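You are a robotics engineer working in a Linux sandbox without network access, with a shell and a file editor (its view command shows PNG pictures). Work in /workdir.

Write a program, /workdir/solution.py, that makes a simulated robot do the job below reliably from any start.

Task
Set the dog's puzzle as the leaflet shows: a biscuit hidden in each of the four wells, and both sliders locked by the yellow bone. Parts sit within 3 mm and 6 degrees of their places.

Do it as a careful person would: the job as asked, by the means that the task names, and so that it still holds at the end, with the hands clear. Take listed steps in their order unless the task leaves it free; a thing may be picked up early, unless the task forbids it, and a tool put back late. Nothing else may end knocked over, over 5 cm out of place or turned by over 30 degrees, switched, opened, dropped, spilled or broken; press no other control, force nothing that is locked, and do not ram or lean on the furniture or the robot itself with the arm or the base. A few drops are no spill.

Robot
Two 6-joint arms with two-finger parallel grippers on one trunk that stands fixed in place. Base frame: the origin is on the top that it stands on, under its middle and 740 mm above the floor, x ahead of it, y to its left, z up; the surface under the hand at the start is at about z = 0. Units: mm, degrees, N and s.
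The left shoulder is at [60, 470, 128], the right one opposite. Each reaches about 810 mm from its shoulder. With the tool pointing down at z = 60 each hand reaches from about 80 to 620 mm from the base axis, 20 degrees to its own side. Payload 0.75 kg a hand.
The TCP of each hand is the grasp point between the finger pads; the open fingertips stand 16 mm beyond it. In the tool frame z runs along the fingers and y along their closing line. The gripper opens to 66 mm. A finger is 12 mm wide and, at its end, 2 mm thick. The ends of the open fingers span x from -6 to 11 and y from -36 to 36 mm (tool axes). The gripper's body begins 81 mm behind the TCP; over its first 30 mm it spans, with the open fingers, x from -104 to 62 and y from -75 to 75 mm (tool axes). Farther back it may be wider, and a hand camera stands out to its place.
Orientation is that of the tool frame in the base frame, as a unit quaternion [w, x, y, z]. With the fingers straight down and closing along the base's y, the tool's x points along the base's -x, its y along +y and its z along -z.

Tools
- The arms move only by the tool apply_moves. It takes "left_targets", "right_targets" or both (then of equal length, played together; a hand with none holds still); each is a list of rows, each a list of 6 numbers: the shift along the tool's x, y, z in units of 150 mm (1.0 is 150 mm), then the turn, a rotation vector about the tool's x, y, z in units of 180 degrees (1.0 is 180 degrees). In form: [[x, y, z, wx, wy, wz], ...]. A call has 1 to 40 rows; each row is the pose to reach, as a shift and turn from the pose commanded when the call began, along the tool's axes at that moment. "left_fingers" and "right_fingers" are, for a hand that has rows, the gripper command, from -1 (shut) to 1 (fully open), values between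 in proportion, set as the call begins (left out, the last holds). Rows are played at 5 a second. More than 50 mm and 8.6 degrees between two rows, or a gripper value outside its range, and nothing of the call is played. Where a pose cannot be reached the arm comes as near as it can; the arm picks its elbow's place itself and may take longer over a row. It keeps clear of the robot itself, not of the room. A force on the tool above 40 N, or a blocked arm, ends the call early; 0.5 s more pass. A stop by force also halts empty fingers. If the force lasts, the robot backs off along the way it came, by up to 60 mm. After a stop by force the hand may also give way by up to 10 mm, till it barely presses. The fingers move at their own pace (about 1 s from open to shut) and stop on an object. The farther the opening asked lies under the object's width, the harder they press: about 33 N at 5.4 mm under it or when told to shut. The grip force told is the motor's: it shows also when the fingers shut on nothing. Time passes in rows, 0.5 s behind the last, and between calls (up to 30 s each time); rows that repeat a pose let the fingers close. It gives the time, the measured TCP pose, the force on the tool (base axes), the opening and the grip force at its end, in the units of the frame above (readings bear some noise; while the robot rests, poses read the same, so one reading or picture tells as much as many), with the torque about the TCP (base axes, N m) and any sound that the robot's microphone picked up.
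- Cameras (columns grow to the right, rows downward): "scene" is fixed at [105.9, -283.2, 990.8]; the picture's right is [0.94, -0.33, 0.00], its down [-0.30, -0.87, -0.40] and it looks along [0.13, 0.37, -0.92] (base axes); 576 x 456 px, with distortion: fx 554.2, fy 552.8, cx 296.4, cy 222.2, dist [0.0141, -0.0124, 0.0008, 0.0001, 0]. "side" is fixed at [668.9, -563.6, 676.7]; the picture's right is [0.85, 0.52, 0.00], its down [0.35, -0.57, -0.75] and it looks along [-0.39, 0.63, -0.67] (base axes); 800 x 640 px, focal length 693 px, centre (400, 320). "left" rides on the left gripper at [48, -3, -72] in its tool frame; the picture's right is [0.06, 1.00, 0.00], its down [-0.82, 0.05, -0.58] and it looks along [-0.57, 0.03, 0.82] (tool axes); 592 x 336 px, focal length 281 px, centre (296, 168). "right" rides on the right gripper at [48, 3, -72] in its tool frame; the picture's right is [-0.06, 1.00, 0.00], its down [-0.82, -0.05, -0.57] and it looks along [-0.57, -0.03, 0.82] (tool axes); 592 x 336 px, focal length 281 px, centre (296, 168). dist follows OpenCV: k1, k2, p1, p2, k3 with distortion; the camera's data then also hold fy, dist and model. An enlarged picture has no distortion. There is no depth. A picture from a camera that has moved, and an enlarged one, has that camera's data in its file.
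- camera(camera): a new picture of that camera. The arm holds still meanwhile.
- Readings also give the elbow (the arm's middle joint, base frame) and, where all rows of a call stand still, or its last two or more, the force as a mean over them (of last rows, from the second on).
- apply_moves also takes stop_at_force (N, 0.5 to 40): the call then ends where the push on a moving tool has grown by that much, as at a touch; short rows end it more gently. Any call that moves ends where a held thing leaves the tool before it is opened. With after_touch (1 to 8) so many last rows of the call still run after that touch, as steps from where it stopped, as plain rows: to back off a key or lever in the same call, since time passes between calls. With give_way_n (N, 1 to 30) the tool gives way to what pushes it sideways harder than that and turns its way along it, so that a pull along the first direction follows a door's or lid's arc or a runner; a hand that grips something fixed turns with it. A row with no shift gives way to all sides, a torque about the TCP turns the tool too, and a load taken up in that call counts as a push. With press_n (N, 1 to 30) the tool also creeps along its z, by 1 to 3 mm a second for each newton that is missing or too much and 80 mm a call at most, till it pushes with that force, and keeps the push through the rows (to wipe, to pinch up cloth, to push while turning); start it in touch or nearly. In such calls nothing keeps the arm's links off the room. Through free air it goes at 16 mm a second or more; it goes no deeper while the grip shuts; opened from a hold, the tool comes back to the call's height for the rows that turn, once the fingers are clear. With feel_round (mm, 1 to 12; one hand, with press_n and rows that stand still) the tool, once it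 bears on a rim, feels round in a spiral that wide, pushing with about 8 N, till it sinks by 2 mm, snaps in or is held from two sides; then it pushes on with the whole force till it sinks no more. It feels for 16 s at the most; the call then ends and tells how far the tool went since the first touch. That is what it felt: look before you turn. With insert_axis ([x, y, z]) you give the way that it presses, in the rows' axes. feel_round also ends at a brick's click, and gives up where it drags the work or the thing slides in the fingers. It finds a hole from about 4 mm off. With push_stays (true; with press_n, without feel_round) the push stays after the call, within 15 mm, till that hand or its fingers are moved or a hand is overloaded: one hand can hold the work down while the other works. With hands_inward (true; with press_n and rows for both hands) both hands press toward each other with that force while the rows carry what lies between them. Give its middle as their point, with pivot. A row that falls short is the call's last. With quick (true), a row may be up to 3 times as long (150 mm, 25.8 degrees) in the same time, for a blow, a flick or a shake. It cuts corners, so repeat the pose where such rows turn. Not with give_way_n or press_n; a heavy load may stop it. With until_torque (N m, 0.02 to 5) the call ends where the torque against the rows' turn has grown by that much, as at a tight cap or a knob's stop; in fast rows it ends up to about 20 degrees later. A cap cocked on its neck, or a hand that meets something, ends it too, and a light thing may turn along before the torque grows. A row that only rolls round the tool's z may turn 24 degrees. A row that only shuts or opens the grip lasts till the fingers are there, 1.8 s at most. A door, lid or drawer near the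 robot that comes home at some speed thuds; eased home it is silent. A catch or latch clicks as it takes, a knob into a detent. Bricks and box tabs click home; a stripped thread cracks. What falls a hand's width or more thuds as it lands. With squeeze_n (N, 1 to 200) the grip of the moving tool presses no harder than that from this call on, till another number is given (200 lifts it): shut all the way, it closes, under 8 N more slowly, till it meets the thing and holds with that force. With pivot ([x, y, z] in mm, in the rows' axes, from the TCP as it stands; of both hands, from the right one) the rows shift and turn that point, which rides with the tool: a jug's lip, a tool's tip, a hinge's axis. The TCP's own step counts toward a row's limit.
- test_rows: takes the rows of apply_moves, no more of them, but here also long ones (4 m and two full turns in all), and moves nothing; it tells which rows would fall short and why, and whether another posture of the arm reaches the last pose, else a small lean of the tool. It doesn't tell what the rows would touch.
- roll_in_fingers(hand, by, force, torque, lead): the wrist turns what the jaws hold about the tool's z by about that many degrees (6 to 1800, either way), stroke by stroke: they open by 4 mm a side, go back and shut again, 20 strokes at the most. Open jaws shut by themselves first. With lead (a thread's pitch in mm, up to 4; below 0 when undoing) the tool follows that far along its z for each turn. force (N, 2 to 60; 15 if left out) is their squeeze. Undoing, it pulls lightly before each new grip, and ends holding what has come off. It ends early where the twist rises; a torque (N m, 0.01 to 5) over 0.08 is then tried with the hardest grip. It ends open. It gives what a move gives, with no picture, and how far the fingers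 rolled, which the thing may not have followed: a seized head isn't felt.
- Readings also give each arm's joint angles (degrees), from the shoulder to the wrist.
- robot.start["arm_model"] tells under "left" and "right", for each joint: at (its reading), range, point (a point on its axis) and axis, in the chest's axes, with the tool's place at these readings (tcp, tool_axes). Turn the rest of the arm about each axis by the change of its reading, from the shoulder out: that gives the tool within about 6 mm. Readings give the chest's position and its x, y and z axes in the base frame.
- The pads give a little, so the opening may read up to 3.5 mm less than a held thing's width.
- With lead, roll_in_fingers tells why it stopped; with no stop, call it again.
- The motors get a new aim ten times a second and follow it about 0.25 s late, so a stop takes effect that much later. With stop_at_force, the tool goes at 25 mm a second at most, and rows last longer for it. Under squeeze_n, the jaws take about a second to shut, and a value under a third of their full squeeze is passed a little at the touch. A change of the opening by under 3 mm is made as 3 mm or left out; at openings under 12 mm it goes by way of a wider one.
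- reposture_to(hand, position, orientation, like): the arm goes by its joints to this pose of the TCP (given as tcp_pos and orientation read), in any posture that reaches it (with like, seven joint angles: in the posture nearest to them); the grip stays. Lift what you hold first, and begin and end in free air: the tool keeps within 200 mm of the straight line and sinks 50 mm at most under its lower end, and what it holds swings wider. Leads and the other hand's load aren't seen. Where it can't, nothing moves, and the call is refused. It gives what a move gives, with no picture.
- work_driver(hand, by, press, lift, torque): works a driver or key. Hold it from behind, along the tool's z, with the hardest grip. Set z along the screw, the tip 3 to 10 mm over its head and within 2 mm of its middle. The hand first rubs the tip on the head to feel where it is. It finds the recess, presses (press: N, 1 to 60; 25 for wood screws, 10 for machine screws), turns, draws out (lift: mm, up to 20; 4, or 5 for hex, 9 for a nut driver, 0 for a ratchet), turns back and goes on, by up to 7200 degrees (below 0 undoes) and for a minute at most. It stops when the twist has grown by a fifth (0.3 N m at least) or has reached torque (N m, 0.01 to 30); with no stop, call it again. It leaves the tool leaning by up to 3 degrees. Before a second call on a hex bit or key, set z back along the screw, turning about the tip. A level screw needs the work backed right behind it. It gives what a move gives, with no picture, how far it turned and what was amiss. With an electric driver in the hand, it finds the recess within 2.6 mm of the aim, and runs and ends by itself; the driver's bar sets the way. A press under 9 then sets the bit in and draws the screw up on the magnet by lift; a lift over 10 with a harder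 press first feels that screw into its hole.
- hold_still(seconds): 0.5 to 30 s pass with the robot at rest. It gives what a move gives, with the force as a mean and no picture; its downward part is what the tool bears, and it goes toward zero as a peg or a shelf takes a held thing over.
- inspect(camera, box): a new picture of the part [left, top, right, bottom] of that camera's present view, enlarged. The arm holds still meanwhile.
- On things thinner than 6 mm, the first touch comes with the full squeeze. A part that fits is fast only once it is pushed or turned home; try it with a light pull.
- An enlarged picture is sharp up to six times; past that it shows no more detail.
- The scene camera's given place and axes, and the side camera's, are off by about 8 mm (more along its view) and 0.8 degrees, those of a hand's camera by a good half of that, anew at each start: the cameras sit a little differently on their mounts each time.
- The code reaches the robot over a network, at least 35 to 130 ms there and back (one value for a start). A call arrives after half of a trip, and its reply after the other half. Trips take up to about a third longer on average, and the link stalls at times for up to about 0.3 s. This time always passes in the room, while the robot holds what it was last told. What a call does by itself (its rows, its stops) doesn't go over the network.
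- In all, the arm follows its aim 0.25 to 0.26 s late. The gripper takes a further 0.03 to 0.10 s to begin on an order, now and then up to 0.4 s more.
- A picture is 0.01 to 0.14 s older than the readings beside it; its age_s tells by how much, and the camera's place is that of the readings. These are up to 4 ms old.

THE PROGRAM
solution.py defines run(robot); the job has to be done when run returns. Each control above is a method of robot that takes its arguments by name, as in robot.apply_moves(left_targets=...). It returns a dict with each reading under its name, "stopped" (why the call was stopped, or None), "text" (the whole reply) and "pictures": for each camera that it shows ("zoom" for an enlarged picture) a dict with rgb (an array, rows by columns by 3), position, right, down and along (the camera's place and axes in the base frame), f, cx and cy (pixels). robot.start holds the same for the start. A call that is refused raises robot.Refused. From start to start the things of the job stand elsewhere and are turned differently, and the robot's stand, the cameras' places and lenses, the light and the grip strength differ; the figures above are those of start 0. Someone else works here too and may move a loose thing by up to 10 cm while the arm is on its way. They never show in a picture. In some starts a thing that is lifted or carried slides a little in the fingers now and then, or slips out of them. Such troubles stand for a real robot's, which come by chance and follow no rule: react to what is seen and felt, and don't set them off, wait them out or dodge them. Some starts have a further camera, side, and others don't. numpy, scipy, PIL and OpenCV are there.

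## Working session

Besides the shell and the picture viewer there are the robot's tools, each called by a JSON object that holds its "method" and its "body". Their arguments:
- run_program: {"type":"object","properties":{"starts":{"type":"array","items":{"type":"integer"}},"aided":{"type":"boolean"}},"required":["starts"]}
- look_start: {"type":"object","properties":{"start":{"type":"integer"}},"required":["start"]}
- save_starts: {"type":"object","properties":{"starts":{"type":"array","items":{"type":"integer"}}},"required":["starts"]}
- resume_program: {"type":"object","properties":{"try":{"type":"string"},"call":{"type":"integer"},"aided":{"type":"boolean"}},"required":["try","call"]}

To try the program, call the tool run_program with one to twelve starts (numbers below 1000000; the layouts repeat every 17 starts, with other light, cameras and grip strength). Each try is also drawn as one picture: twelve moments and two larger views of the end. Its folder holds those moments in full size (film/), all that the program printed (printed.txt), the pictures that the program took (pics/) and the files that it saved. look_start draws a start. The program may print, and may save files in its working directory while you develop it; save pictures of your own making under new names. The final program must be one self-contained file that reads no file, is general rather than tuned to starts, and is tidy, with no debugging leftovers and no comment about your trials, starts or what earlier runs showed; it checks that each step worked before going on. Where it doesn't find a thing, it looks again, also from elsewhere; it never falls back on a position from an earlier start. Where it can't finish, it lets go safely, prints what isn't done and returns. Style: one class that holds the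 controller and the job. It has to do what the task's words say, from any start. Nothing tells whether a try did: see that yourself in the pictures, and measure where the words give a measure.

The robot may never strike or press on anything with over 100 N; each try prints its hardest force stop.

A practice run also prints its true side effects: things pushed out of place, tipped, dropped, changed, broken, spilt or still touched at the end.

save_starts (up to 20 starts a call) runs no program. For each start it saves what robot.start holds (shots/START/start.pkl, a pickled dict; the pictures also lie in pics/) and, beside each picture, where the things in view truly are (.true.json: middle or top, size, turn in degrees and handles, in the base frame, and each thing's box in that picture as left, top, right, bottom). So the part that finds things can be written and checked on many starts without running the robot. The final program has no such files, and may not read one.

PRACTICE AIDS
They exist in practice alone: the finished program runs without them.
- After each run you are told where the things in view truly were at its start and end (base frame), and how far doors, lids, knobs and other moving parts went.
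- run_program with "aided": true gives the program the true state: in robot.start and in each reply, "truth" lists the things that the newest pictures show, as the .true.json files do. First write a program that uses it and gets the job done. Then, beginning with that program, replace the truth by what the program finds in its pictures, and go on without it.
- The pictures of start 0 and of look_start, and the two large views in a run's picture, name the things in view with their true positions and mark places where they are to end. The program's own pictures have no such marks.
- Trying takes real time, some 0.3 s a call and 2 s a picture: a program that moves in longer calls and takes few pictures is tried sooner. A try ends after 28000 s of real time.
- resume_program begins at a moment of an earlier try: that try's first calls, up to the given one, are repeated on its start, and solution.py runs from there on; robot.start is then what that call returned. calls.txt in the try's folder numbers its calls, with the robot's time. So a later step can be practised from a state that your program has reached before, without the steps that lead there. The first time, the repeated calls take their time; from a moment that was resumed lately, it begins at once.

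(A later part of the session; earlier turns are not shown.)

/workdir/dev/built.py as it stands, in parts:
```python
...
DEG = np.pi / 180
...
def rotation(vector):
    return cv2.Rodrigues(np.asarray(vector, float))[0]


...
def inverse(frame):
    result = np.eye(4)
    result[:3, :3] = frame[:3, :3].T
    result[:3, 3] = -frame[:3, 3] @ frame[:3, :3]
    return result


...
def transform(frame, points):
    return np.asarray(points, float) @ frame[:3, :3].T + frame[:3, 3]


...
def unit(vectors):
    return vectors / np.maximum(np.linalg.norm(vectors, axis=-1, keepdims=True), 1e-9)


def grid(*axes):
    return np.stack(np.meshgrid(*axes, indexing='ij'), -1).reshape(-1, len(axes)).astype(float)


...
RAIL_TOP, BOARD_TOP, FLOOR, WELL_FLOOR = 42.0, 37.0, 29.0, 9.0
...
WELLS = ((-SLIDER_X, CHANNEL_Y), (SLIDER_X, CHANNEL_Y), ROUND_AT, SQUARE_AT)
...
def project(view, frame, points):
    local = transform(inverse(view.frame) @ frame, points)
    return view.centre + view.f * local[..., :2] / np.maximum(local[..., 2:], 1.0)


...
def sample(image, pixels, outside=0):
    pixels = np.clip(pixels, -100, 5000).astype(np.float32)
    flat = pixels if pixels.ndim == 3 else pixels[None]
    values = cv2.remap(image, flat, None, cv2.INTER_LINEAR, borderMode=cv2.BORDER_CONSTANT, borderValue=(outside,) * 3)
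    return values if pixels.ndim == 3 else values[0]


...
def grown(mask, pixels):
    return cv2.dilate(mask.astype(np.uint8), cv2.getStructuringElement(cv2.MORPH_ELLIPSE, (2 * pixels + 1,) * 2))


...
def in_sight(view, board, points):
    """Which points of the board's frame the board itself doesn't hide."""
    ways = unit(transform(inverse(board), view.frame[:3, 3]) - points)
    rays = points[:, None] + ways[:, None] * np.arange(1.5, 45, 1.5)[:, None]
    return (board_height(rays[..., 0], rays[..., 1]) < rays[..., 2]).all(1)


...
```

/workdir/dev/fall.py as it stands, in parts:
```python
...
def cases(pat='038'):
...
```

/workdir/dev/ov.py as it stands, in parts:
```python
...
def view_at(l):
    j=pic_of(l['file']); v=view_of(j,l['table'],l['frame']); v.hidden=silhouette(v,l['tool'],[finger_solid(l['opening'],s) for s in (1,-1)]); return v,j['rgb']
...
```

View /workdir/pics/m.png

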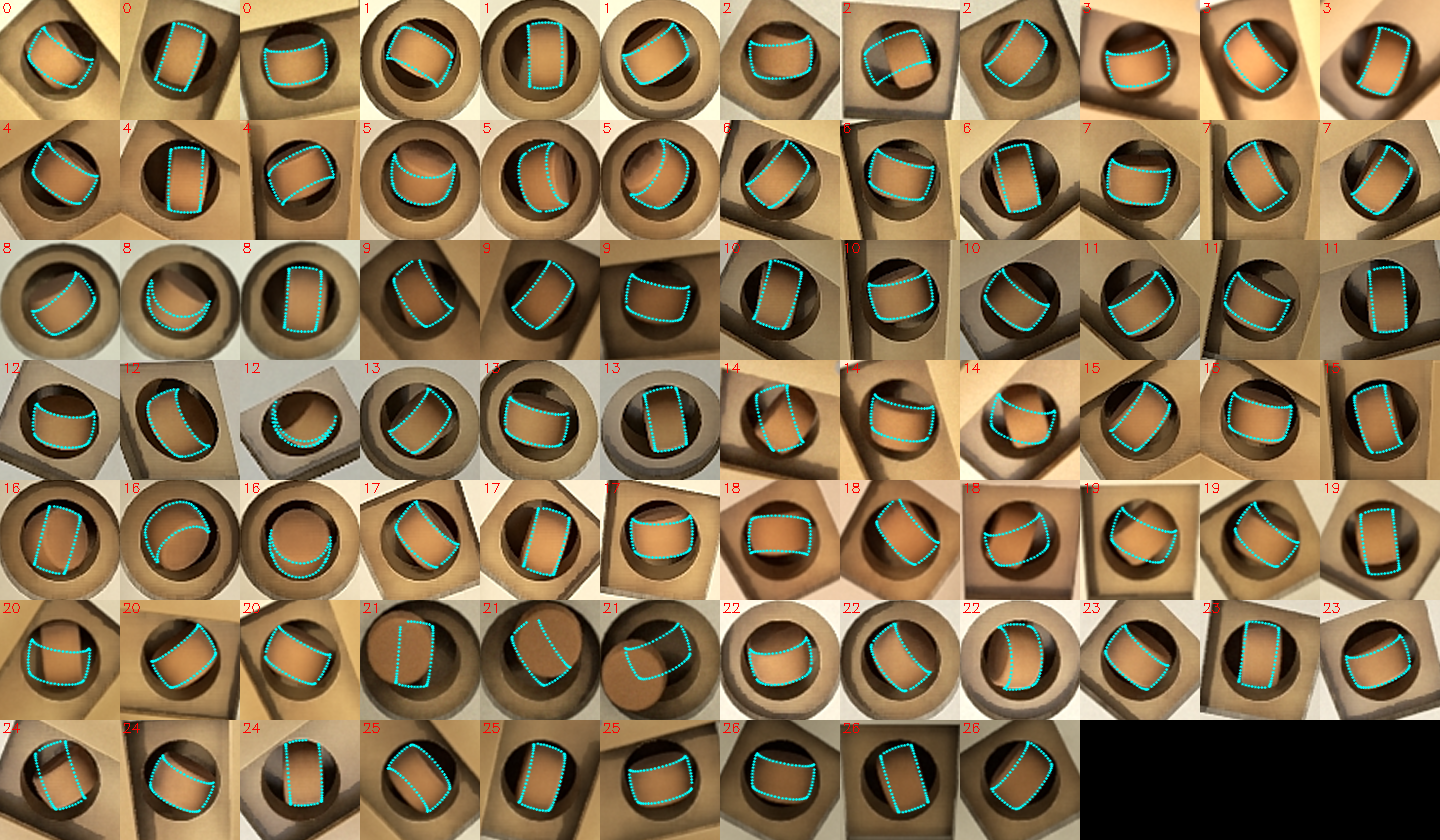

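```bash
cd /workdir/dev && cat > t_up2.py <<'E'
from fall import *
def shading(middles, axes, points, ray):
    start, along = points - middles[:, None], (ray @ axes.T).T
    height = np.einsum('cnk,ck->cn', start, axes)
    aside, across = start - height[..., None] * axes[:, None], ray - along[..., None] * axes[:, None]
    a, b = (across ** 2).sum(2) + 1e-9, (aside * across).sum(2)
    room = b * b - a * ((aside ** 2).sum(2) - R ** 2)
    band = [(-b + s * np.sqrt(abs(room))) / a for s in (-1, 1)]
    faces = np.sort([(s * H - height) / along for s in (-1, 1)], axis=0)
    hit = (room > 0) & (np.maximum(band[0], faces[0]) < np.minimum(band[1], faces[1]))
    up = np.where(band[0] > faces[0], (aside[..., 2] + band[0] * across[..., 2]) / R, -np.sign(along) * axes[:, 2:])
    return hit * (A0 + np.maximum(up, 0))
R,H,A0=13,7.3,0.2
def cands():
    rows=[]
    for tip,z,span in ((90,22.3,180),(68,24,360),(45,24,360),(0,16.7,1)):
        for yaw in range(0,span,10):
            for a,b in grid(np.arange(-4.5,4.6,1.5),(-2,0,2)):
                if np.hypot(a*0.75,b)>3.9: continue
                rows.append((*rotation(Z*yaw*DEG)@(a,b,0)+Z*z,*rotation(Z*yaw*DEG)@(np.sin(tip*DEG),0,np.cos(tip*DEG))))
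    return np.array(rows)
CAND=cands(); MOUTH=grid(*[np.arange(-15,16,1.5)]*2,(FLOOR,)); MOUTH=MOUTH[np.hypot(MOUTH[:,0],MOUTH[:,1])<15.8]
def scores(v,B,k,mode):
    w=np.r_[WELLS[k],0]; P=MOUTH+w; P=P[in_sight(v,B,P)&(sample(grown(v.hidden,3),project(v,B,P),1)==0)]
    if len(P)<0.5*len(MOUTH): return None
    img=v.rgb@np.array(mode,np.float32); s=sample(img,project(v,B,P)); ray=unit(P-transform(inverse(B),v.frame[:3,3]))
    m=shading(CAND[:,:3]+w,CAND[:,3:],P,ray)
    return unit(m-m.mean(1,keepdims=True))@unit(s-s.mean())
def d(c): return '%4.1f %4.1f a%3.0f t%2.0f'%(c[0],c[1],np.arctan2(c[4],c[3])/DEG%180,np.arccos(c[5])/DEG)
if __name__=='__main__':
    mode=eval(sys.argv[1]); A0=float(sys.argv[2]); print(len(CAND),len(MOUTH)); flat=[]; t0=time.time()
    for c in cases():
        V=[(view_at(l)[0],B) for l,ok,B in c['looks'][1:]]
        S=[s for s in (scores(v,B,c['well'],mode) for v,B in V) if s is not None]; t=c['true']; J=np.mean(S,0)
        if t is None or t['p'][2]<18: flat.append('t%.0f:%.2f'%(np.arccos(CAND[J.argmax(),5])/DEG,J.max())); continue
        print('%4.1f %4.1f'%tuple(t['p'][:2]),'a%3.0f t%3d'%((t['yaw']+90)%180,t['tilt']),'||',d(CAND[J.argmax()]),'%.2f'%J.max(),'||',' | '.join(d(CAND[s.argmax()])[10:]+' %.2f'%s.max() for s in S))
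    print(flat,time.time()-t0)
E
OMP_NUM_THREADS=1 python3 t_up2.py "(1,-0.5,-0.5)" 0.2
```

```text
1547 349
 2.6 -0.3 a 86 t 90 ||  2.2  1.1 a 80 t90 0.92 || a 90 t90 0.93 | a 90 t90 0.92 | a 80 t90 0.92
-2.7 -2.0 a 10 t 90 || -3.0 -0.5 a 10 t90 0.92 || a 10 t90 0.91 | a 10 t90 0.92 | a 10 t90 0.93
-0.8  2.4 a113 t 90 || -1.0  2.8 a110 t90 0.90 || a110 t68 0.90 | a120 t90 0.91 | a120 t90 0.90
 0.5  2.0 a116 t 90 ||  1.0  2.3 a120 t90 0.92 || a120 t90 0.92 | a120 t90 0.92 | a110 t90 0.93
 2.5  0.0 a 22 t 90 ||  3.6 -0.2 a 30 t90 0.90 || a 20 t90 0.90 | a 20 t90 0.92 | a 30 t90 0.90
 2.0  1.0 a 17 t109 ||  1.3  0.7 a 30 t90 0.88 || a 30 t90 0.90 | a 40 t90 0.87 | a 30 t90 0.90
 1.5 -1.2 a159 t 90 ||  1.4 -0.5 a160 t90 0.91 || a160 t90 0.90 | a160 t90 0.89 | a160 t90 0.93
 1.1  0.5 a122 t 90 ||  1.7  1.0 a120 t90 0.92 || a120 t90 0.92 | a120 t90 0.91 | a120 t90 0.93
-1.7 -2.1 a 71 t 90 || -0.5 -1.4 a 70 t90 0.91 || a 80 t90 0.90 | a 70 t90 0.91 | a 70 t90 0.92
 1.5 -1.1 a 73 t 90 ||  1.9 -0.7 a 70 t90 0.91 || a 70 t90 0.90 | a 70 t90 0.91 | a 70 t68 0.91
 1.7  0.2 a 21 t 90 ||  1.4  0.5 a 20 t90 0.91 || a 20 t90 0.93 | a 20 t90 0.89 | a 20 t90 0.91
-2.2  1.6 a168 t 90 || -2.6  2.5 a170 t90 0.89 || a170 t90 0.90 | a160 t90 0.86 | a170 t90 0.93
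-2.2  1.6 a110 t 90 || -2.4  0.7 a110 t90 0.91 || a110 t90 0.92 | a110 t90 0.91 | a110 t90 0.92
-1.3  2.2 a172 t 90 || -1.1  2.2 a170 t90 0.93 || a170 t90 0.93 | a170 t90 0.92 | a170 t90 0.94
-2.5  1.0 a153 t 90 || -2.6  1.5 a150 t90 0.90 || a150 t90 0.91 | a150 t90 0.91 | a150 t90 0.91
-0.5  0.0 a104 t 90 || -0.3  1.5 a100 t90 0.89 || a100 t90 0.89 | a110 t68 0.89 | a110 t90 0.91
-2.0  0.0 a126 t135 || -4.5  0.0 a  0 t45 0.84 || a 60 t45 0.85 | a170 t68 0.85 | a170 t45 0.86
 2.0 -1.0 a 20 t 90 ||  3.5 -0.9 a 20 t90 0.90 || a 20 t90 0.91 | a 20 t90 0.92 | a 20 t90 0.90
 4.7 -1.3 a160 t 90 ||  4.2 -1.5 a160 t90 0.92 || a160 t90 0.93 | a160 t90 0.91 | a160 t90 0.92
 1.1  2.8 a128 t 90 ||  0.6  2.4 a130 t90 0.91 || a130 t90 0.92 | a120 t90 0.90 | a130 t90 0.91
-1.9  0.3 a132 t 90 || -2.4 -0.6 a140 t90 0.91 || a140 t90 0.90 | a140 t90 0.92 | a130 t90 0.91
 0.0 11.0 a152 t  0 ||  0.0  4.5 a 90 t68 0.80 || a110 t68 0.86 | a 70 t68 0.86 | a 90 t68 0.76
-1.1  1.7 a138 t111 ||  0.0  0.0 a130 t90 0.90 || a140 t90 0.92 | a130 t90 0.90 | a130 t90 0.89
-1.0  0.6 a 98 t 90 || -2.0 -0.3 a100 t90 0.92 || a100 t90 0.91 | a100 t90 0.92 | a100 t90 0.94
 1.9  1.1 a149 t 90 ||  2.3  1.0 a150 t90 0.91 || a150 t90 0.91 | a150 t90 0.91 | a150 t90 0.90
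 0.6  1.3 a 89 t 90 ||  0.0  0.0 a 90 t90 0.92 || a 90 t90 0.92 | a 90 t90 0.93 | a 90 t90 0.92
-0.2 -0.8 a110 t 90 || -1.4 -2.1 a110 t90 0.90 || a110 t90 0.92 | a110 t90 0.91 | a110 t90 0.91
['t0:0.87', 't0:0.88', 't45:0.85', 't0:0.86', 't0:0.86', 't68:0.81', 't0:0.85', 't0:0.85', 't0:0.84', 't0:0.84', 't0:0.85', 't0:0.81', 't0:0.83', 't0:0.88', 't68:0.81', 't0:0.85', 't0:0.80', 't0:0.86', 't0:0.88', 't68:0.81', 't0:0.81'] 26.43281388282776
```

```bash
cd /workdir; ls; ls src src_v10 dev; wc -l src/*.py; diff -r src src_v10 && echo same
```

```text
build.py
dev
mont.py
pics
runs
shots
show_starts.py
solution.py
src
src_v1
src_v10
src_v2
src_v3
src_v4
src_v5
src_v6
src_v7
src_v8
src_v9
start0
dev:
an1.py
an2.py
an3.py
an4.py
an5.py
an6.py
an7.py
b005.pkl
bstat.py
bt.py
built.py
cams.pkl
colors.py
crop.py
crop2.py
crop3.py
cs.py
debug.py
drift.py
drift2.py
drift3.py
dry_a.txt
dry_b.txt
ends
ends.py
exp_drag.py
exp_drop.py
exp_fall.py
exp_ins.py
exp_ins2.py
exp_reach.py
exp_watch.py
explib.py
fall.py
few.png
fin.py
fingfit.py
geom.pkl
geomfit.py
guess.pkl
ins.py
ins2.py
ins3.py
kin.py
known_new.txt
known_old.txt
lib.py
mount6.npy
mounts.pkl
ov.py
partfit.py
rect.py
summ.py
t_bis.py
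t_bis2.py
t_board005.py
t_down.py
t_drift.py
t_drift2.py
t_dry.py
t_dry2.py
t_dry3.py
t_edge.py
t_grip.py
t_grip2.py
t_guess.py
t_guess2.py
t_guess3.py
t_guess4.py
t_hold.py
t_hue.py
t_hue2.py
t_ins.py
t_insp.py
t_kick.py
t_kin.py
t_leaf0.py
t_mask.py
t_mount.py
t_mount2.py
t_mount3.py
t_mount4.py
t_mount5.py
t_mount6.py
t_mount7.py
t_pick.py
t_reach.py
t_room.py
t_seat.py
t_shift.py
t_str.py
t_str2.py
t_str3.py
t_stub.py
t_survey.py
t_tilt.py
t_tilt2.py
t_up.py
t_up2.py
t_way.py
t_way2.py
t_well.py
tilt_033.pkl
well.npy
wt.py

src:
a_geometry.py
b_shapes.py
c_vision.py
d_arm.py
e_control.py
f_job.py

src_v10:
a_geometry.py
b_shapes.py
c_vision.py
d_arm.py
e_control.py
f_job.py
  118 src/a_geometry.py
  155 src/b_shapes.py
  417 src/c_vision.py
  182 src/d_arm.py
  411 src/e_control.py
  502 src/f_job.py
 1785 total
same
```

```bash
cd /workdir; cat src/f_job.py
```

```text
    # ------------------------------------------------------------ planning

    def strain(self, arm, tool, opening, ignore=None):
        """How awkward a pose is to work in, to come down to and to draw back from; infinite where it can't be done."""
        above, joints = raised(tool, 40), joints_for(arm, tool)
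        if not (within_reach(arm, tool, joints) and within_reach(arm, above, joints_for(arm, above))):
            return np.inf
        room = self.room(tool, opening, ignore)
        if room < 0:
            return np.inf
        here, behind = ((post_distance(transform(tool, OPEN_HAND[:, :3] - Z * back), self.body) - OPEN_HAND[:, 3]).min()
                        for back in (0, 90))
        excess = [(stretch(arm, tool) - 0.8) / 0.06, (abs(joints[5]) - 120 * DEG) / (20 * DEG),
                  abs(joints[3]) / (40 * DEG), (8 - room) / 4, (32 - here) / 5, (20 - behind) / 4]
        return np.square(np.maximum(excess, 0)).sum()

    def strains(self, arm, kind, frames, gap, ignore=None):
        """The strain of handling a part at all these poses, for each yaw and lean; setbacks shuffle the choice."""
        table = np.full((len(YAWS), len(LEANS)), np.inf)
        for i, j in np.ndindex(table.shape):
            if thickness(kind, YAWS[i]):
                opening = np.clip(thickness(kind, YAWS[i]) + gap, 0, FULL_OPENING)
                grip = grip_pose(kind, YAWS[i], LEANS[j])
                table[i, j] = max(self.strain(arm, frame @ grip, opening, ignore) for frame in frames)
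        return table + (LEANS / (22 * DEG)) ** 2 + self.setbacks * self.chance.random(table.shape)

    def plan(self, kind, places):
        """The easiest way to get a loose part to one of the places: straight, or first to a spot between the arms."""
        stray = next((part for part in self.loose if part.kind is kind and not standing(part)), None)
        parts = [stray] if stray else [part for part in self.loose if part.kind is kind]
        picks = [(arm, part, self.strains(arm, kind, [part.pose], 22, part)) for arm in self.arms for part in parts]
        puts = [(arm, place, self.strains(arm, kind, [self.board @ place.entry], 8, stray))
                for arm in self.arms for place in places]
        options = [paired(arm, part, pick, place, put) for arm, part, pick in picks
                   for other, place, put in puts if other is arm]
        best = min(options, key=lambda option: option.cost)
        if best.cost > 13:
            arm, part, pick = min(picks, key=lambda entry: entry[2].min())
            other, _, put = min(puts, key=lambda entry: entry[2].min())
            for spot in self.spots([arm, other], kind, part):
                relay = paired(arm, part, pick, None, self.strains(arm, kind, [spot], 16, part))
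                relay.spot = spot
                relay.cost += put.min() + self.strains(other, kind, [spot], 22, part).min() + 8
                best = min(best, relay, key=lambda option: option.cost)
        if best.cost == np.inf:
            for part in parts:
                self.forget(part)
            raise RuntimeError(f'neither hand can bring a {kind.name} to its place')
        return best

    def plan_touch(self, kind, frames, ignore, cost=0):
        """The hand, and its pose in a part's frame, for working with shut fingers where it would hold the part."""
        tables = [self.strains(arm, kind, [self.board @ frame for frame in frames], -FULL_OPENING, ignore)
                  + 3 * arm.parked + cost for arm in self.arms]
        k, i, j = np.unravel_index(np.argmin(tables), np.shape(tables))
        if tables[k][i, j] == np.inf:
            raise RuntimeError(f'neither hand gets at the {kind.name}')
        return self.arms[k], grip_pose(kind, YAWS[i], LEANS[j])

    def spots(self, arms, kind, ignore=None):
        """Free spots on the table that these arms reach with most ease."""
        points = grid(np.arange(130, 480, 20), np.arange(-300, 301, 20), (0,))
        posts = [(*part.pose[:2, 3], part.kind.radius, 100) for part in self.loose if part is not ignore]
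        room = np.minimum(post_distance(points, posts + [(0, 0, 90, 100)]), board_distance(points, self.board))
        if self.leaflet:
            room = np.minimum(room, leaflet_distance(points, self.leaflet.pose) - 40)
        room -= kind.radius
        far = np.max([np.linalg.norm(points[:, :2] - arm.shoulder[:2], axis=1) for arm in arms], axis=0)
        cost = np.where(room > 12, abs(far - 380) - 1.5 * np.minimum(room, 35), np.inf)
        return [pose(points[i]) for i in np.argsort(cost)[:9:3] if cost[i] < np.inf]

    def best_turn(self, arm, frame, period, grip):
        """Of the turns about z by whole periods, the one at which the load is easiest to hold at frame."""
        turns = [pose(turn=Z * yaw) for yaw in np.arange(0, 359 * DEG, period or YAWS[1])]
        costs = [self.strain(arm, frame @ turn @ inverse(grip), arm.held.span + 8) for turn in turns]
        if min(costs) == np.inf:
            raise RuntimeError(f'the {arm.side} hand cannot put the {arm.held.kind.name} there as it holds it')
        return turns[np.argmin(costs)]

    def lookout(self, arm, tool, point, ahead=18.0):
        """The tool, turned the same, drawn back into free air with a point in the clear middle of its camera's view."""
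        def freedom(frame):
            return min(self.lowest(arm, frame), CRUISE), min(self.room(frame, FULL_OPENING, load=arm.held), CLEARANCE)

        return max((drawn_in(arm, pose(point - transform(tool, (shift - ahead, 0, depth))) @ tool)
                    for shift, depth in grid((0, -15, 15), range(90, 200, 10))), key=freedom)

    def lookout_past_load(self, arm, goal):
        """A free lookout near the goal from which the load leaves enough of the board in sight."""
        def merit(tool):
            view = self.without(altered(arm.held.view, frame=tool @ arm.mount), self.on_board())
            edges = (sample(view.hidden, project(view, self.board, BOARD_EDGES[:, :3]), 1) == 0).sum()
            room = self.room(tool, arm.opening, load=arm.held)
            return within_reach(arm, tool, joints_for(arm, tool)), min(room, CLEARANCE / 2), min(edges, 230)

        tool, point = self.holding(arm, goal), transform(self.board, goal[:3, 3])
        return max((self.lookout(arm, tool, point, ahead) for ahead in (10, 35, -15, 60, -40, 85)), key=merit)

    # ------------------------------------------------------------ taking hold

    def refit(self, view, part, reach):
        """Fits a loose part once more, from close by."""
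        kind, start, spread = part.kind, part.pose, 0.7 * stray_spread(part.kind)
        if standing(part):
            start, spread = levelled(part.pose), spread_of(10, 0.8, 0.3, 10 if kind.period else 0.1)
        elif kind is BISCUIT:
            view = without_wood(view, self.board)
        fit = fit_part(self.singled_out(view, kind, part.pose, part), kind, start, spread, reach, self.board)
        if not convincing(fit, 0.6):
            self.forget(part)
            raise RuntimeError(f'the {kind.name} is no longer where it was')
        part.pose = fit.pose

    def pick(self, plan):
        arm, part, kind = plan.arm, plan.part, plan.part.kind
        grip, planned, span = grip_pose(kind, plan.yaw, plan.lean), part.pose, thickness(kind, plan.yaw)
        self.set_fingers(arm, FULL_OPENING)
        self.travel(arm, self.lookout(arm, planned @ grip, transform(planned, Z * kind.height / 2)))
        view = self.look(arm)
        if not standing(part):
            self.track_board(arm, view, search=False)
            self.refit(view, part, 7)
        elif part not in self.notice(view):
            self.forget(part)
            self.disproved.append(part)
            raise RuntimeError(f'the {kind.name} is not where it was')
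        turn = heading(inverse(planned) @ part.pose)
        part.pose = part.pose @ pose(turn=-Z * (kind.period * round(turn / kind.period) if kind.period else turn))
        if np.linalg.norm(difference(planned, part.pose)[3:]) > 15 * DEG or \
                self.strain(arm, part.pose @ grip, min(span + 16, FULL_OPENING), part) == np.inf:
            raise RuntimeError(f'the {kind.name} needs another grip')
        self.travel(arm, raised(part.pose @ grip, kind.height + 12 - kind.tips), 16)
        self.refit(self.look(arm), part, 5)
        self.set_fingers(arm, min(span + 22, FULL_OPENING))
        self.settle(arm, raised(part.pose @ grip, kind.height + 12 - kind.tips), 3, 6)
        self.glide(arm, part.pose @ grip, 7)
        self.refit(self.look(arm), part, 3)
        self.settle(arm, part.pose @ grip, 1.2, 1.3)
        self.set_fingers(arm, 0, kind.squeeze)
        if not span - 6 < arm.opening < span + 3:
            raise RuntimeError(f'the fingers missed the {kind.name}')
        view = self.look(arm)
        self.refit(view, part, 3)
        self.forget(part)
        view.hidden = grown(robot_pixels(self.without(view, [(part.pose, kind.solids)])), 3)
        arm.held = Record(kind=kind, grip=inverse(arm.tool) @ part.pose, meant=inverse(grip), span=arm.opening,
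                          view=view)

    def check_grip(self, arm, view):
        """Sees how the part now sits in the fingers."""
        held, frame = arm.held, arm.tool @ arm.held.grip
        if arm.opening < held.span - 6:
            raise RuntimeError(f'the {held.kind.name} has slipped out')
        if held.kind is BISCUIT:
            fit = fit_biscuit(view, self.board, [frame], spread_of(0.15, 0.15, 0.2, 0.01), (2, 2))
            if fit.share < 0.7:
                starts = [arm.tool @ pose(shift) @ held.grip for shift in grid(range(-6, 7, 2), (0,), range(-2, 9, 2))]
                fit = fit_biscuit(view, self.board, starts, spread_of(0.7, 0.7, 3, 0.01), (4, 2, 2))
                if fit.share < 0.85:
                    return
        else:
            view, turn = self.singled_out(view, held.kind, frame), 1 if held.kind.period else 0.01
            fit = fit_held_part(view, held.kind, frame, spread_of(0.5, 0.5, 0.7, 0.7 * turn), 1, self.board)
            for reach in (2.5, 7):
                if fit.share < 0.8:
                    wider = fit_held_part(view, held.kind, frame, spread_of(4, 4, 8, 8 * turn), reach, self.board)
                    fit = wider if wider.share > fit.share + 0.08 else fit
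            if not convincing(fit, 0.7):
                raise RuntimeError(f'the {held.kind.name} has shifted in the fingers')
        held.grip = inverse(arm.tool) @ fit.pose

    def check_load(self, arm):
        """Looks at the load and the board; gives the load's pose in the board's frame."""
        view = self.look(arm)
        self.check_grip(arm, view)
        self.track_board(arm, view, search=False)
        return inverse(self.board) @ arm.tool @ arm.held.grip

    # ------------------------------------------------------------ putting down

    def holding(self, arm, frame):
        """The tool's pose that has its load at a pose in the board's frame."""
        return self.board @ frame @ inverse(arm.held.grip)

    def let_go(self, arm, gap):
        held, arm.held = arm.held, None
        self.set_fingers(arm, min(held.span + gap, FULL_OPENING), held.kind.squeeze)

    def set_down(self, arm, spot):
        """Lowers the load till it touches the table; one that has turned in the fingers rights itself there."""
        tool = spot @ self.best_turn(arm, spot, 0, arm.held.meant) @ inverse(arm.held.meant)
        self.travel(arm, raised(tool, CRUISE), 28)
        with suppress(RuntimeError):
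            self.check_grip(arm, self.look(arm))
        tool = raised(tool, -self.lowest(arm, tool))
        self.glide(arm, raised(tool, 12), 12)
        self.glide(arm, tool, 4, -2 * Z)
        self.loose.append(Part(arm.held.kind, levelled(arm.tool @ arm.held.grip)))
        self.let_go(arm, 16)

    def carry(self, arm, entry):
        """Brings the load to where the hand sees the board past it; gives the load's goal in the board's frame."""
        for _ in range(3):
            goal = entry @ self.best_turn(arm, self.board @ entry, arm.held.kind.period, arm.held.grip)
            planned = self.holding(arm, goal)
            self.travel(arm, self.lookout_past_load(arm, goal), 28)
            view = self.look(arm)
            self.check_grip(arm, view)
            if not self.track_board(arm, view):
                raise RuntimeError('the board is out of sight')
            change = difference(planned, self.holding(arm, goal))
            if np.linalg.norm(change[:3]) < 12 and np.linalg.norm(change[3:]) < 6 * DEG:
                return goal
        raise RuntimeError('the board or the load keeps shifting')

    def align(self, arm, frame, flat, height):
        """Brings the load to a pose in the air over the board, by sight."""
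        self.travel(arm, self.holding(arm, raised(frame, 8)), 14)
        for attempt in range(4):
            self.settle(arm, self.holding(arm, frame), flat if attempt else 3, height, arm.held.grip[:3, 3])
            miss = difference(self.check_load(arm), frame)
            if near_enough(miss / 1.3, flat, height):
                return

    def lower_biscuit(self, arm, goal):
        """Lets a biscuit as far into its well as the fingers can follow."""
        self.align(arm, raised(goal, 4), 1.0, 3)
        while self.room(self.holding(arm, raised(goal, -1)), arm.held.span + 7) > -0.7 and goal[2, 3] > WELL_FLOOR + 2:
            goal = raised(goal, -1)
        deepest = self.holding(arm, goal)
        self.glide(arm, deepest, 4)
        for _ in range(3):
            tool = self.holding(arm, goal)
            self.settle(arm, raised(tool, deepest[2, 3] - tool[2, 3]), 1.0, 1.5, arm.held.grip[:3, 3])
            if apart(self.check_load(arm), goal) < 1.3:
                break

    def insert(self, arm, goal):
        """Sets the load into its recess; a side that stays up on the rim goes in first the next time."""
        held, high = arm.held, 0 * Z
        for _ in range(4):
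            at = self.slip_in(arm, goal, high)
            if at[2, 3] < FLOOR + 3.5 and tilt(at) < 5.5 * DEG:
                return
            high = -unit(at[:3, 2] * (1, 1, 0))
            self.rise(arm, RAIL_TOP + 15)
            if np.linalg.norm(difference(held.meant, held.grip)[3:]) > 18 * DEG or \
                    self.strain(arm, self.holding(arm, goal), held.span + 8) == np.inf:
                break
        raise RuntimeError(f'the {held.kind.name} does not go in')

    def slip_in(self, arm, goal, first):
        """Puts in a low corner of the load, slides it to the walls and lays the load flat; gives where it then is."""
        kind = arm.held.kind
        ways = turned(((1, 0),), count=8) if kind is ROUND_COVER else grid((1, -1), (1, -1), (0,))
        rim = (RAIL_TOP if kind is SLIDER or kind is BONE else BOARD_TOP) - FLOOR

        def slanted(way, shift, height, share=1.0):
            frame = pose(turn=np.cross(Z, unit(way)) * SLANT * share) @ goal
            frame[:3, 3] = goal[:3, 3] + way * shift + Z * height
            return frame

        def ease(way):
            tool = self.holding(arm, slanted(way, -ASIDE, rim + 8))
            joints = joints_for(arm, tool)
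            lean = np.pi - tilt(tool)
            return (not within_reach(arm, tool, joints)) + stretch(arm, tool) + 0.05 * lean - 0.2 * way @ first

        way = min(ways, key=ease)
        self.align(arm, slanted(way, -ASIDE, rim + 8), 1.0, 3)
        along = 0 * X if kind is SLIDER else X  # a slider finds no wall along the channel
        stages = [(-ASIDE, 6.5, 1), (2.5 * (along + Y), 5.5, 1), (2 * (along + Y), 3, 1), (along + Y, 0, 0)]
        if kind is SLIDER or kind is BONE:
            stages[:1] = [(-ASIDE, 11.5, 1), (2.5 * along - ASIDE * Y, 10.5, 1), (1.5 * along - ASIDE * Y, 6.5, 1)]
        for shift, height, share in stages:
            self.glide(arm, self.holding(arm, slanted(way, shift, height, share)), 4, -3 * Z)
        return self.check_load(arm)

    def sighted(self, view, place, frame):
        """The pose, in the board's frame, of a part that lies flat at about frame; None if the view shows none."""
        kind = place.kind
        view = self.singled_out(view, kind, self.board @ frame, place.part)
        if kind is BISCUIT:
            fit = fit_biscuit_in_well(view, self.board, frame)
            at = inverse(self.board) @ fit.pose
            inside = fit.match > 0.2 or apart(at, frame) < 4.3
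            return at if inside and fit.share > 0.76 and fit.count >= 20 else None
        spread, starts = spread_of(0.7, 0.3, 0.3, 1 if kind.period else 0.1), [frame]
        if kind is SLIDER:
            spread[0], starts = 3.7, [blend(place.entry, place.rest, step / 11) for step in range(-1, 12)]
        fit = max((fit_part(view, kind, self.board @ start, spread, 2.5, self.board) for start in starts),
                  key=lambda fit: (fit.hug + fit.share) * min(fit.count, 30))
        at, miss = inverse(self.board) @ fit.pose, difference(self.board @ frame, fit.pose)
        sunk = fit.afloat < 12 or kind is SLIDER and abs(at[0, 3]) > 5
        shown = max(fit.hug, fit.share) > 0.65 and fit.count >= 20
        return at if shown and sunk and abs(miss[1]) < 2.2 and abs(miss[2]) < 1.5 else None

    def confirm(self, place, frame, first_views=()):
        """Makes sure that a part lies in the board at about frame, looking from other sides if need be."""
        for arm, view in chain(first_views, self.views_of(transform(self.board, frame[:3, 3]), (0, 60, -60))):
            at = self.sighted(view, place, frame) if self.track_board(arm, view) else None
            if at is not None:
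                return at
        place.part = None
        raise RuntimeError(f'the {place.name} does not lie in its place')

    def inspect(self, arm, place, frame):
        """Draws the hand back from a part that it has left at about frame, and sees where the part lies."""
        place.part = Part(place.kind, frame)
        self.rise(arm, CRUISE)
        self.set_fingers(arm, FULL_OPENING)
        point = transform(self.board, frame[:3, 3] + Z * place.kind.height / 2)
        self.travel(arm, self.lookout(arm, arm.tool, point), 20)
        place.part.pose = self.confirm(place, frame, [(arm, self.look(arm))])

    def ready_to_hide(self, place):
        """Whether the biscuit that is to go under a part still lies near the middle of its well."""
        below = next(other for other in self.places if apart(other.rest, place.rest) < 1)
        if below is not place and all(apart(at, self.board @ below.rest) > 48 for _, at in self.things()):
            below.part.pose = self.confirm(below, below.rest)
        return below is place or done(below)

    def centre(self, place):
        """Draws a biscuit toward the middle of its well with the tips of the shut fingers."""
        place.nudges += 1
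        frame, way = place.part.pose, 0.75 * (place.rest - place.part.pose)[:3, 3]
        arm, grip = self.plan_touch(BISCUIT, [raised(place.rest, BISCUIT.height - BISCUIT.tips)], None)
        tool = self.board @ place.rest @ grip
        corner = np.array([2.7 + 5 * np.clip(-8 * tool[2, 0], -1, 1), 0, FINGERTIP])

        def touching(height):
            point = transform(self.board, frame[:3, 3] - 0.9 * way + Z * (BISCUIT.height + height))
            return pose(point - transform(tool, corner)) @ tool

        self.approach_board(arm, touching(0))
        self.travel(arm, touching(24), 14)
        self.settle(arm, touching(22), 2, 4)
        self.glide(arm, touching(4), 6)
        self.settle(arm, touching(4), 1.5, 2)
        self.glide(arm, touching(-1), 3, -2 * Z)
        lead = arm.lead.copy()
        self.settle(arm, pose(self.board[:3, :3] @ way - 0.7 * Z) @ arm.tool, 0.8, 2.5)
        arm.lead = lead
        self.glide(arm, raised(arm.tool, 22), 6)
        self.inspect(arm, place, place.rest)

    def approach_board(self, arm, tool):
        """Takes a fresh look at the board from over a pose of the tool, then shuts the fingers."""
        self.set_fingers(arm, FULL_OPENING)
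        self.travel(arm, self.lookout(arm, tool, transform(tool, FINGERTIP * Z)))
        if not self.track_board(arm, self.look(arm)):
            raise RuntimeError('the board is out of sight')
        self.set_fingers(arm, 0)

    def push(self, place):
        """Pushes a slider along the channel to its end, by its knob, with shut fingers."""
        slider, way = place.part, np.sign(place.rest[0, 3])
        start, end = (pose((x, CHANNEL_Y, FLOOR)) for x in (slider.pose[0, 3] - 27 * way, place.rest[0, 3] - 15 * way))
        arm, grip = self.plan_touch(SLIDER, [start, end], slider, 2 * np.sin(2 * YAWS[:, None]) ** 2)
        self.approach_board(arm, self.board @ start @ grip)
        self.travel(arm, self.board @ raised(start, 26) @ grip, 14)
        self.settle(arm, self.board @ raised(start, 24) @ grip, 2, 4)
        self.glide(arm, self.board @ start @ grip, 7)
        self.settle(arm, self.board @ start @ grip, 2.5, 2.5)
        for share in (0.4, 0.7, 1):
            before, tool = self.board, self.board @ blend(start, end, share) @ grip
            self.glide(arm, tool, 6)
            seen = self.track_board(arm, self.look(arm), search=False)
            if not seen or apart(before, self.board) > 4 or apart(arm.tool, tool) > 6:
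                break
        else:
            self.settle(arm, self.board @ end @ grip, 1.8, 4)
        self.glide(arm, pose(self.board[:3, :3] @ (-5 * way, 0, 12)) @ arm.tool, 7)
        self.inspect(arm, place, place.rest)
        if not done(place):
            raise RuntimeError(f'the {place.name} has stopped short')

    def bring(self, places):
        """Takes a loose part to one of some places of its kind, or at least nearer."""
        kind = places[0].kind
        plan = self.plan(kind, places)
        arm, place = plan.arm, plan.place
        self.pick(plan)
        if place is None:
            self.set_down(arm, plan.spot)
            return
        goal = self.carry(arm, place.entry)
        if kind is BISCUIT:
            self.lower_biscuit(arm, goal)
        else:
            self.insert(arm, goal)
        self.let_go(arm, 7 if kind is BISCUIT else 12)
        self.inspect(arm, place, place.rest if kind is BISCUIT else place.entry)

    # ------------------------------------------------------------ the job

    def take_step(self, place):
        kind = place.kind
        if kind is BISCUIT and place.part:
            self.centre(place)
        elif place.part:
            place.part.pose = self.confirm(place, place.part.pose)
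            if not done(place) and self.ready_to_hide(place):
                self.push(place)
        elif self.missing(kind):
            self.survey()
            if self.missing(kind):
                self.search(kind)
        elif kind is BISCUIT:
            self.bring([other for other in self.undone() if other.kind is BISCUIT and not other.part])
        elif kind is SLIDER or self.ready_to_hide(place):
            self.bring([place])

    def review(self):
        """Looks once more at the parts that lie on top; one that no view shows in its place is not done."""
        for place in self.places:
            if place.kind is not BISCUIT and place.kind is not SLIDER:
                self.confirm(place, place.rest)

    def free_hands(self):
        """After a setback: stands any load on the table, opens the fingers and lifts them clear."""
        for arm in self.arms:
            if arm.held:
                self.set_fingers(arm, 0, arm.held.kind.squeeze)
                arm.held = arm.held if arm.opening > arm.held.span - 6 else None
            if not arm.held and not arm.parked:
                self.set_fingers(arm, min(arm.opening + 8, FULL_OPENING))
            self.rise(arm, CRUISE)
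            if arm.halted:
                self.restate_aim(arm)
            if arm.held:
                spots = self.spots([arm], arm.held.kind)
                self.set_down(arm, spots[self.setbacks % len(spots)])
                self.rise(arm, CRUISE)

    def attempt(self, step, *arguments):
        """Runs a step from free hands; tells whether it went through."""
        try:
            if self.shaken:
                self.free_hands()
            self.shaken = False
            step(*arguments)
        except Exception as setback:
            print(f'Setback: {setback}')
            self.setbacks += PATIENCE // 2 if isinstance(setback, LookupError) else 1
            self.shaken = True
        return not self.shaken

    def run(self):
        while self.setbacks < PATIENCE and not self.attempt(self.prepare):
            pass
        most = 0
        while self.setbacks < PATIENCE:
            undone = self.undone()
            if len(self.places) - len(undone) > most:
                most, self.setbacks = len(self.places) - len(undone), 0
            if undone:
                self.attempt(self.take_step, undone[0])
            elif self.attempt(self.review):
                break
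        for arm in self.arms * 3:
            if not arm.parked:
                self.attempt(self.park, arm)
        undone = ', '.join(place.name for place in self.undone())
        print(f'Not done: {undone}.' if undone else 'The puzzle is set.')


def done(place):
    """Whether a place has its part; the oftener a biscuit was nudged, the farther off the middle it may lie."""
    if place.part is None:
        return False
    if place.kind is SLIDER:
        return abs(place.part.pose[0, 3]) > SLIDER_X - 1
    return place.kind is not BISCUIT or apart(place.part.pose, place.rest) < 1.5 + 0.1 * place.nudges ** 2


def convincing(fit, share):
    """Whether a part's fit lies on enough edges, or else covers the part's colour closely."""
    return fit.share >= share and max(fit.match, fit.hug) > 0.7 or fit.share > 0.35 and fit.match > 0.86


def standing(part):
    """Whether a loose part stands upright on the table."""
    return tilt(part.pose) < 4 * DEG and part.pose[2, 3] < 12


def grip_pose(kind, yaw, lean):
    """The tool's pose in the frame of a part that it takes."""
    return pointing_down(Z * kind.hold, yaw, lean) @ pose((-1.7, 0, kind.hold - kind.tips - FINGERTIP))


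def paired(arm, part, pick, place, put):
    """The best grip for taking a part and putting it down, turned in any way that suits the place."""
    shifts = range(0, len(YAWS), round(part.kind.period / YAWS[1]) if place and part.kind.period else 1)
    costs = np.array([pick + np.roll(put, -shift, axis=0) for shift in shifts])
    _, i, j = np.unravel_index(costs.argmin(), costs.shape)
    return Record(arm=arm, part=part, place=place, yaw=YAWS[i], lean=LEANS[j], cost=costs.min())


def run(robot):
    PuzzleSetter(robot).run()
```

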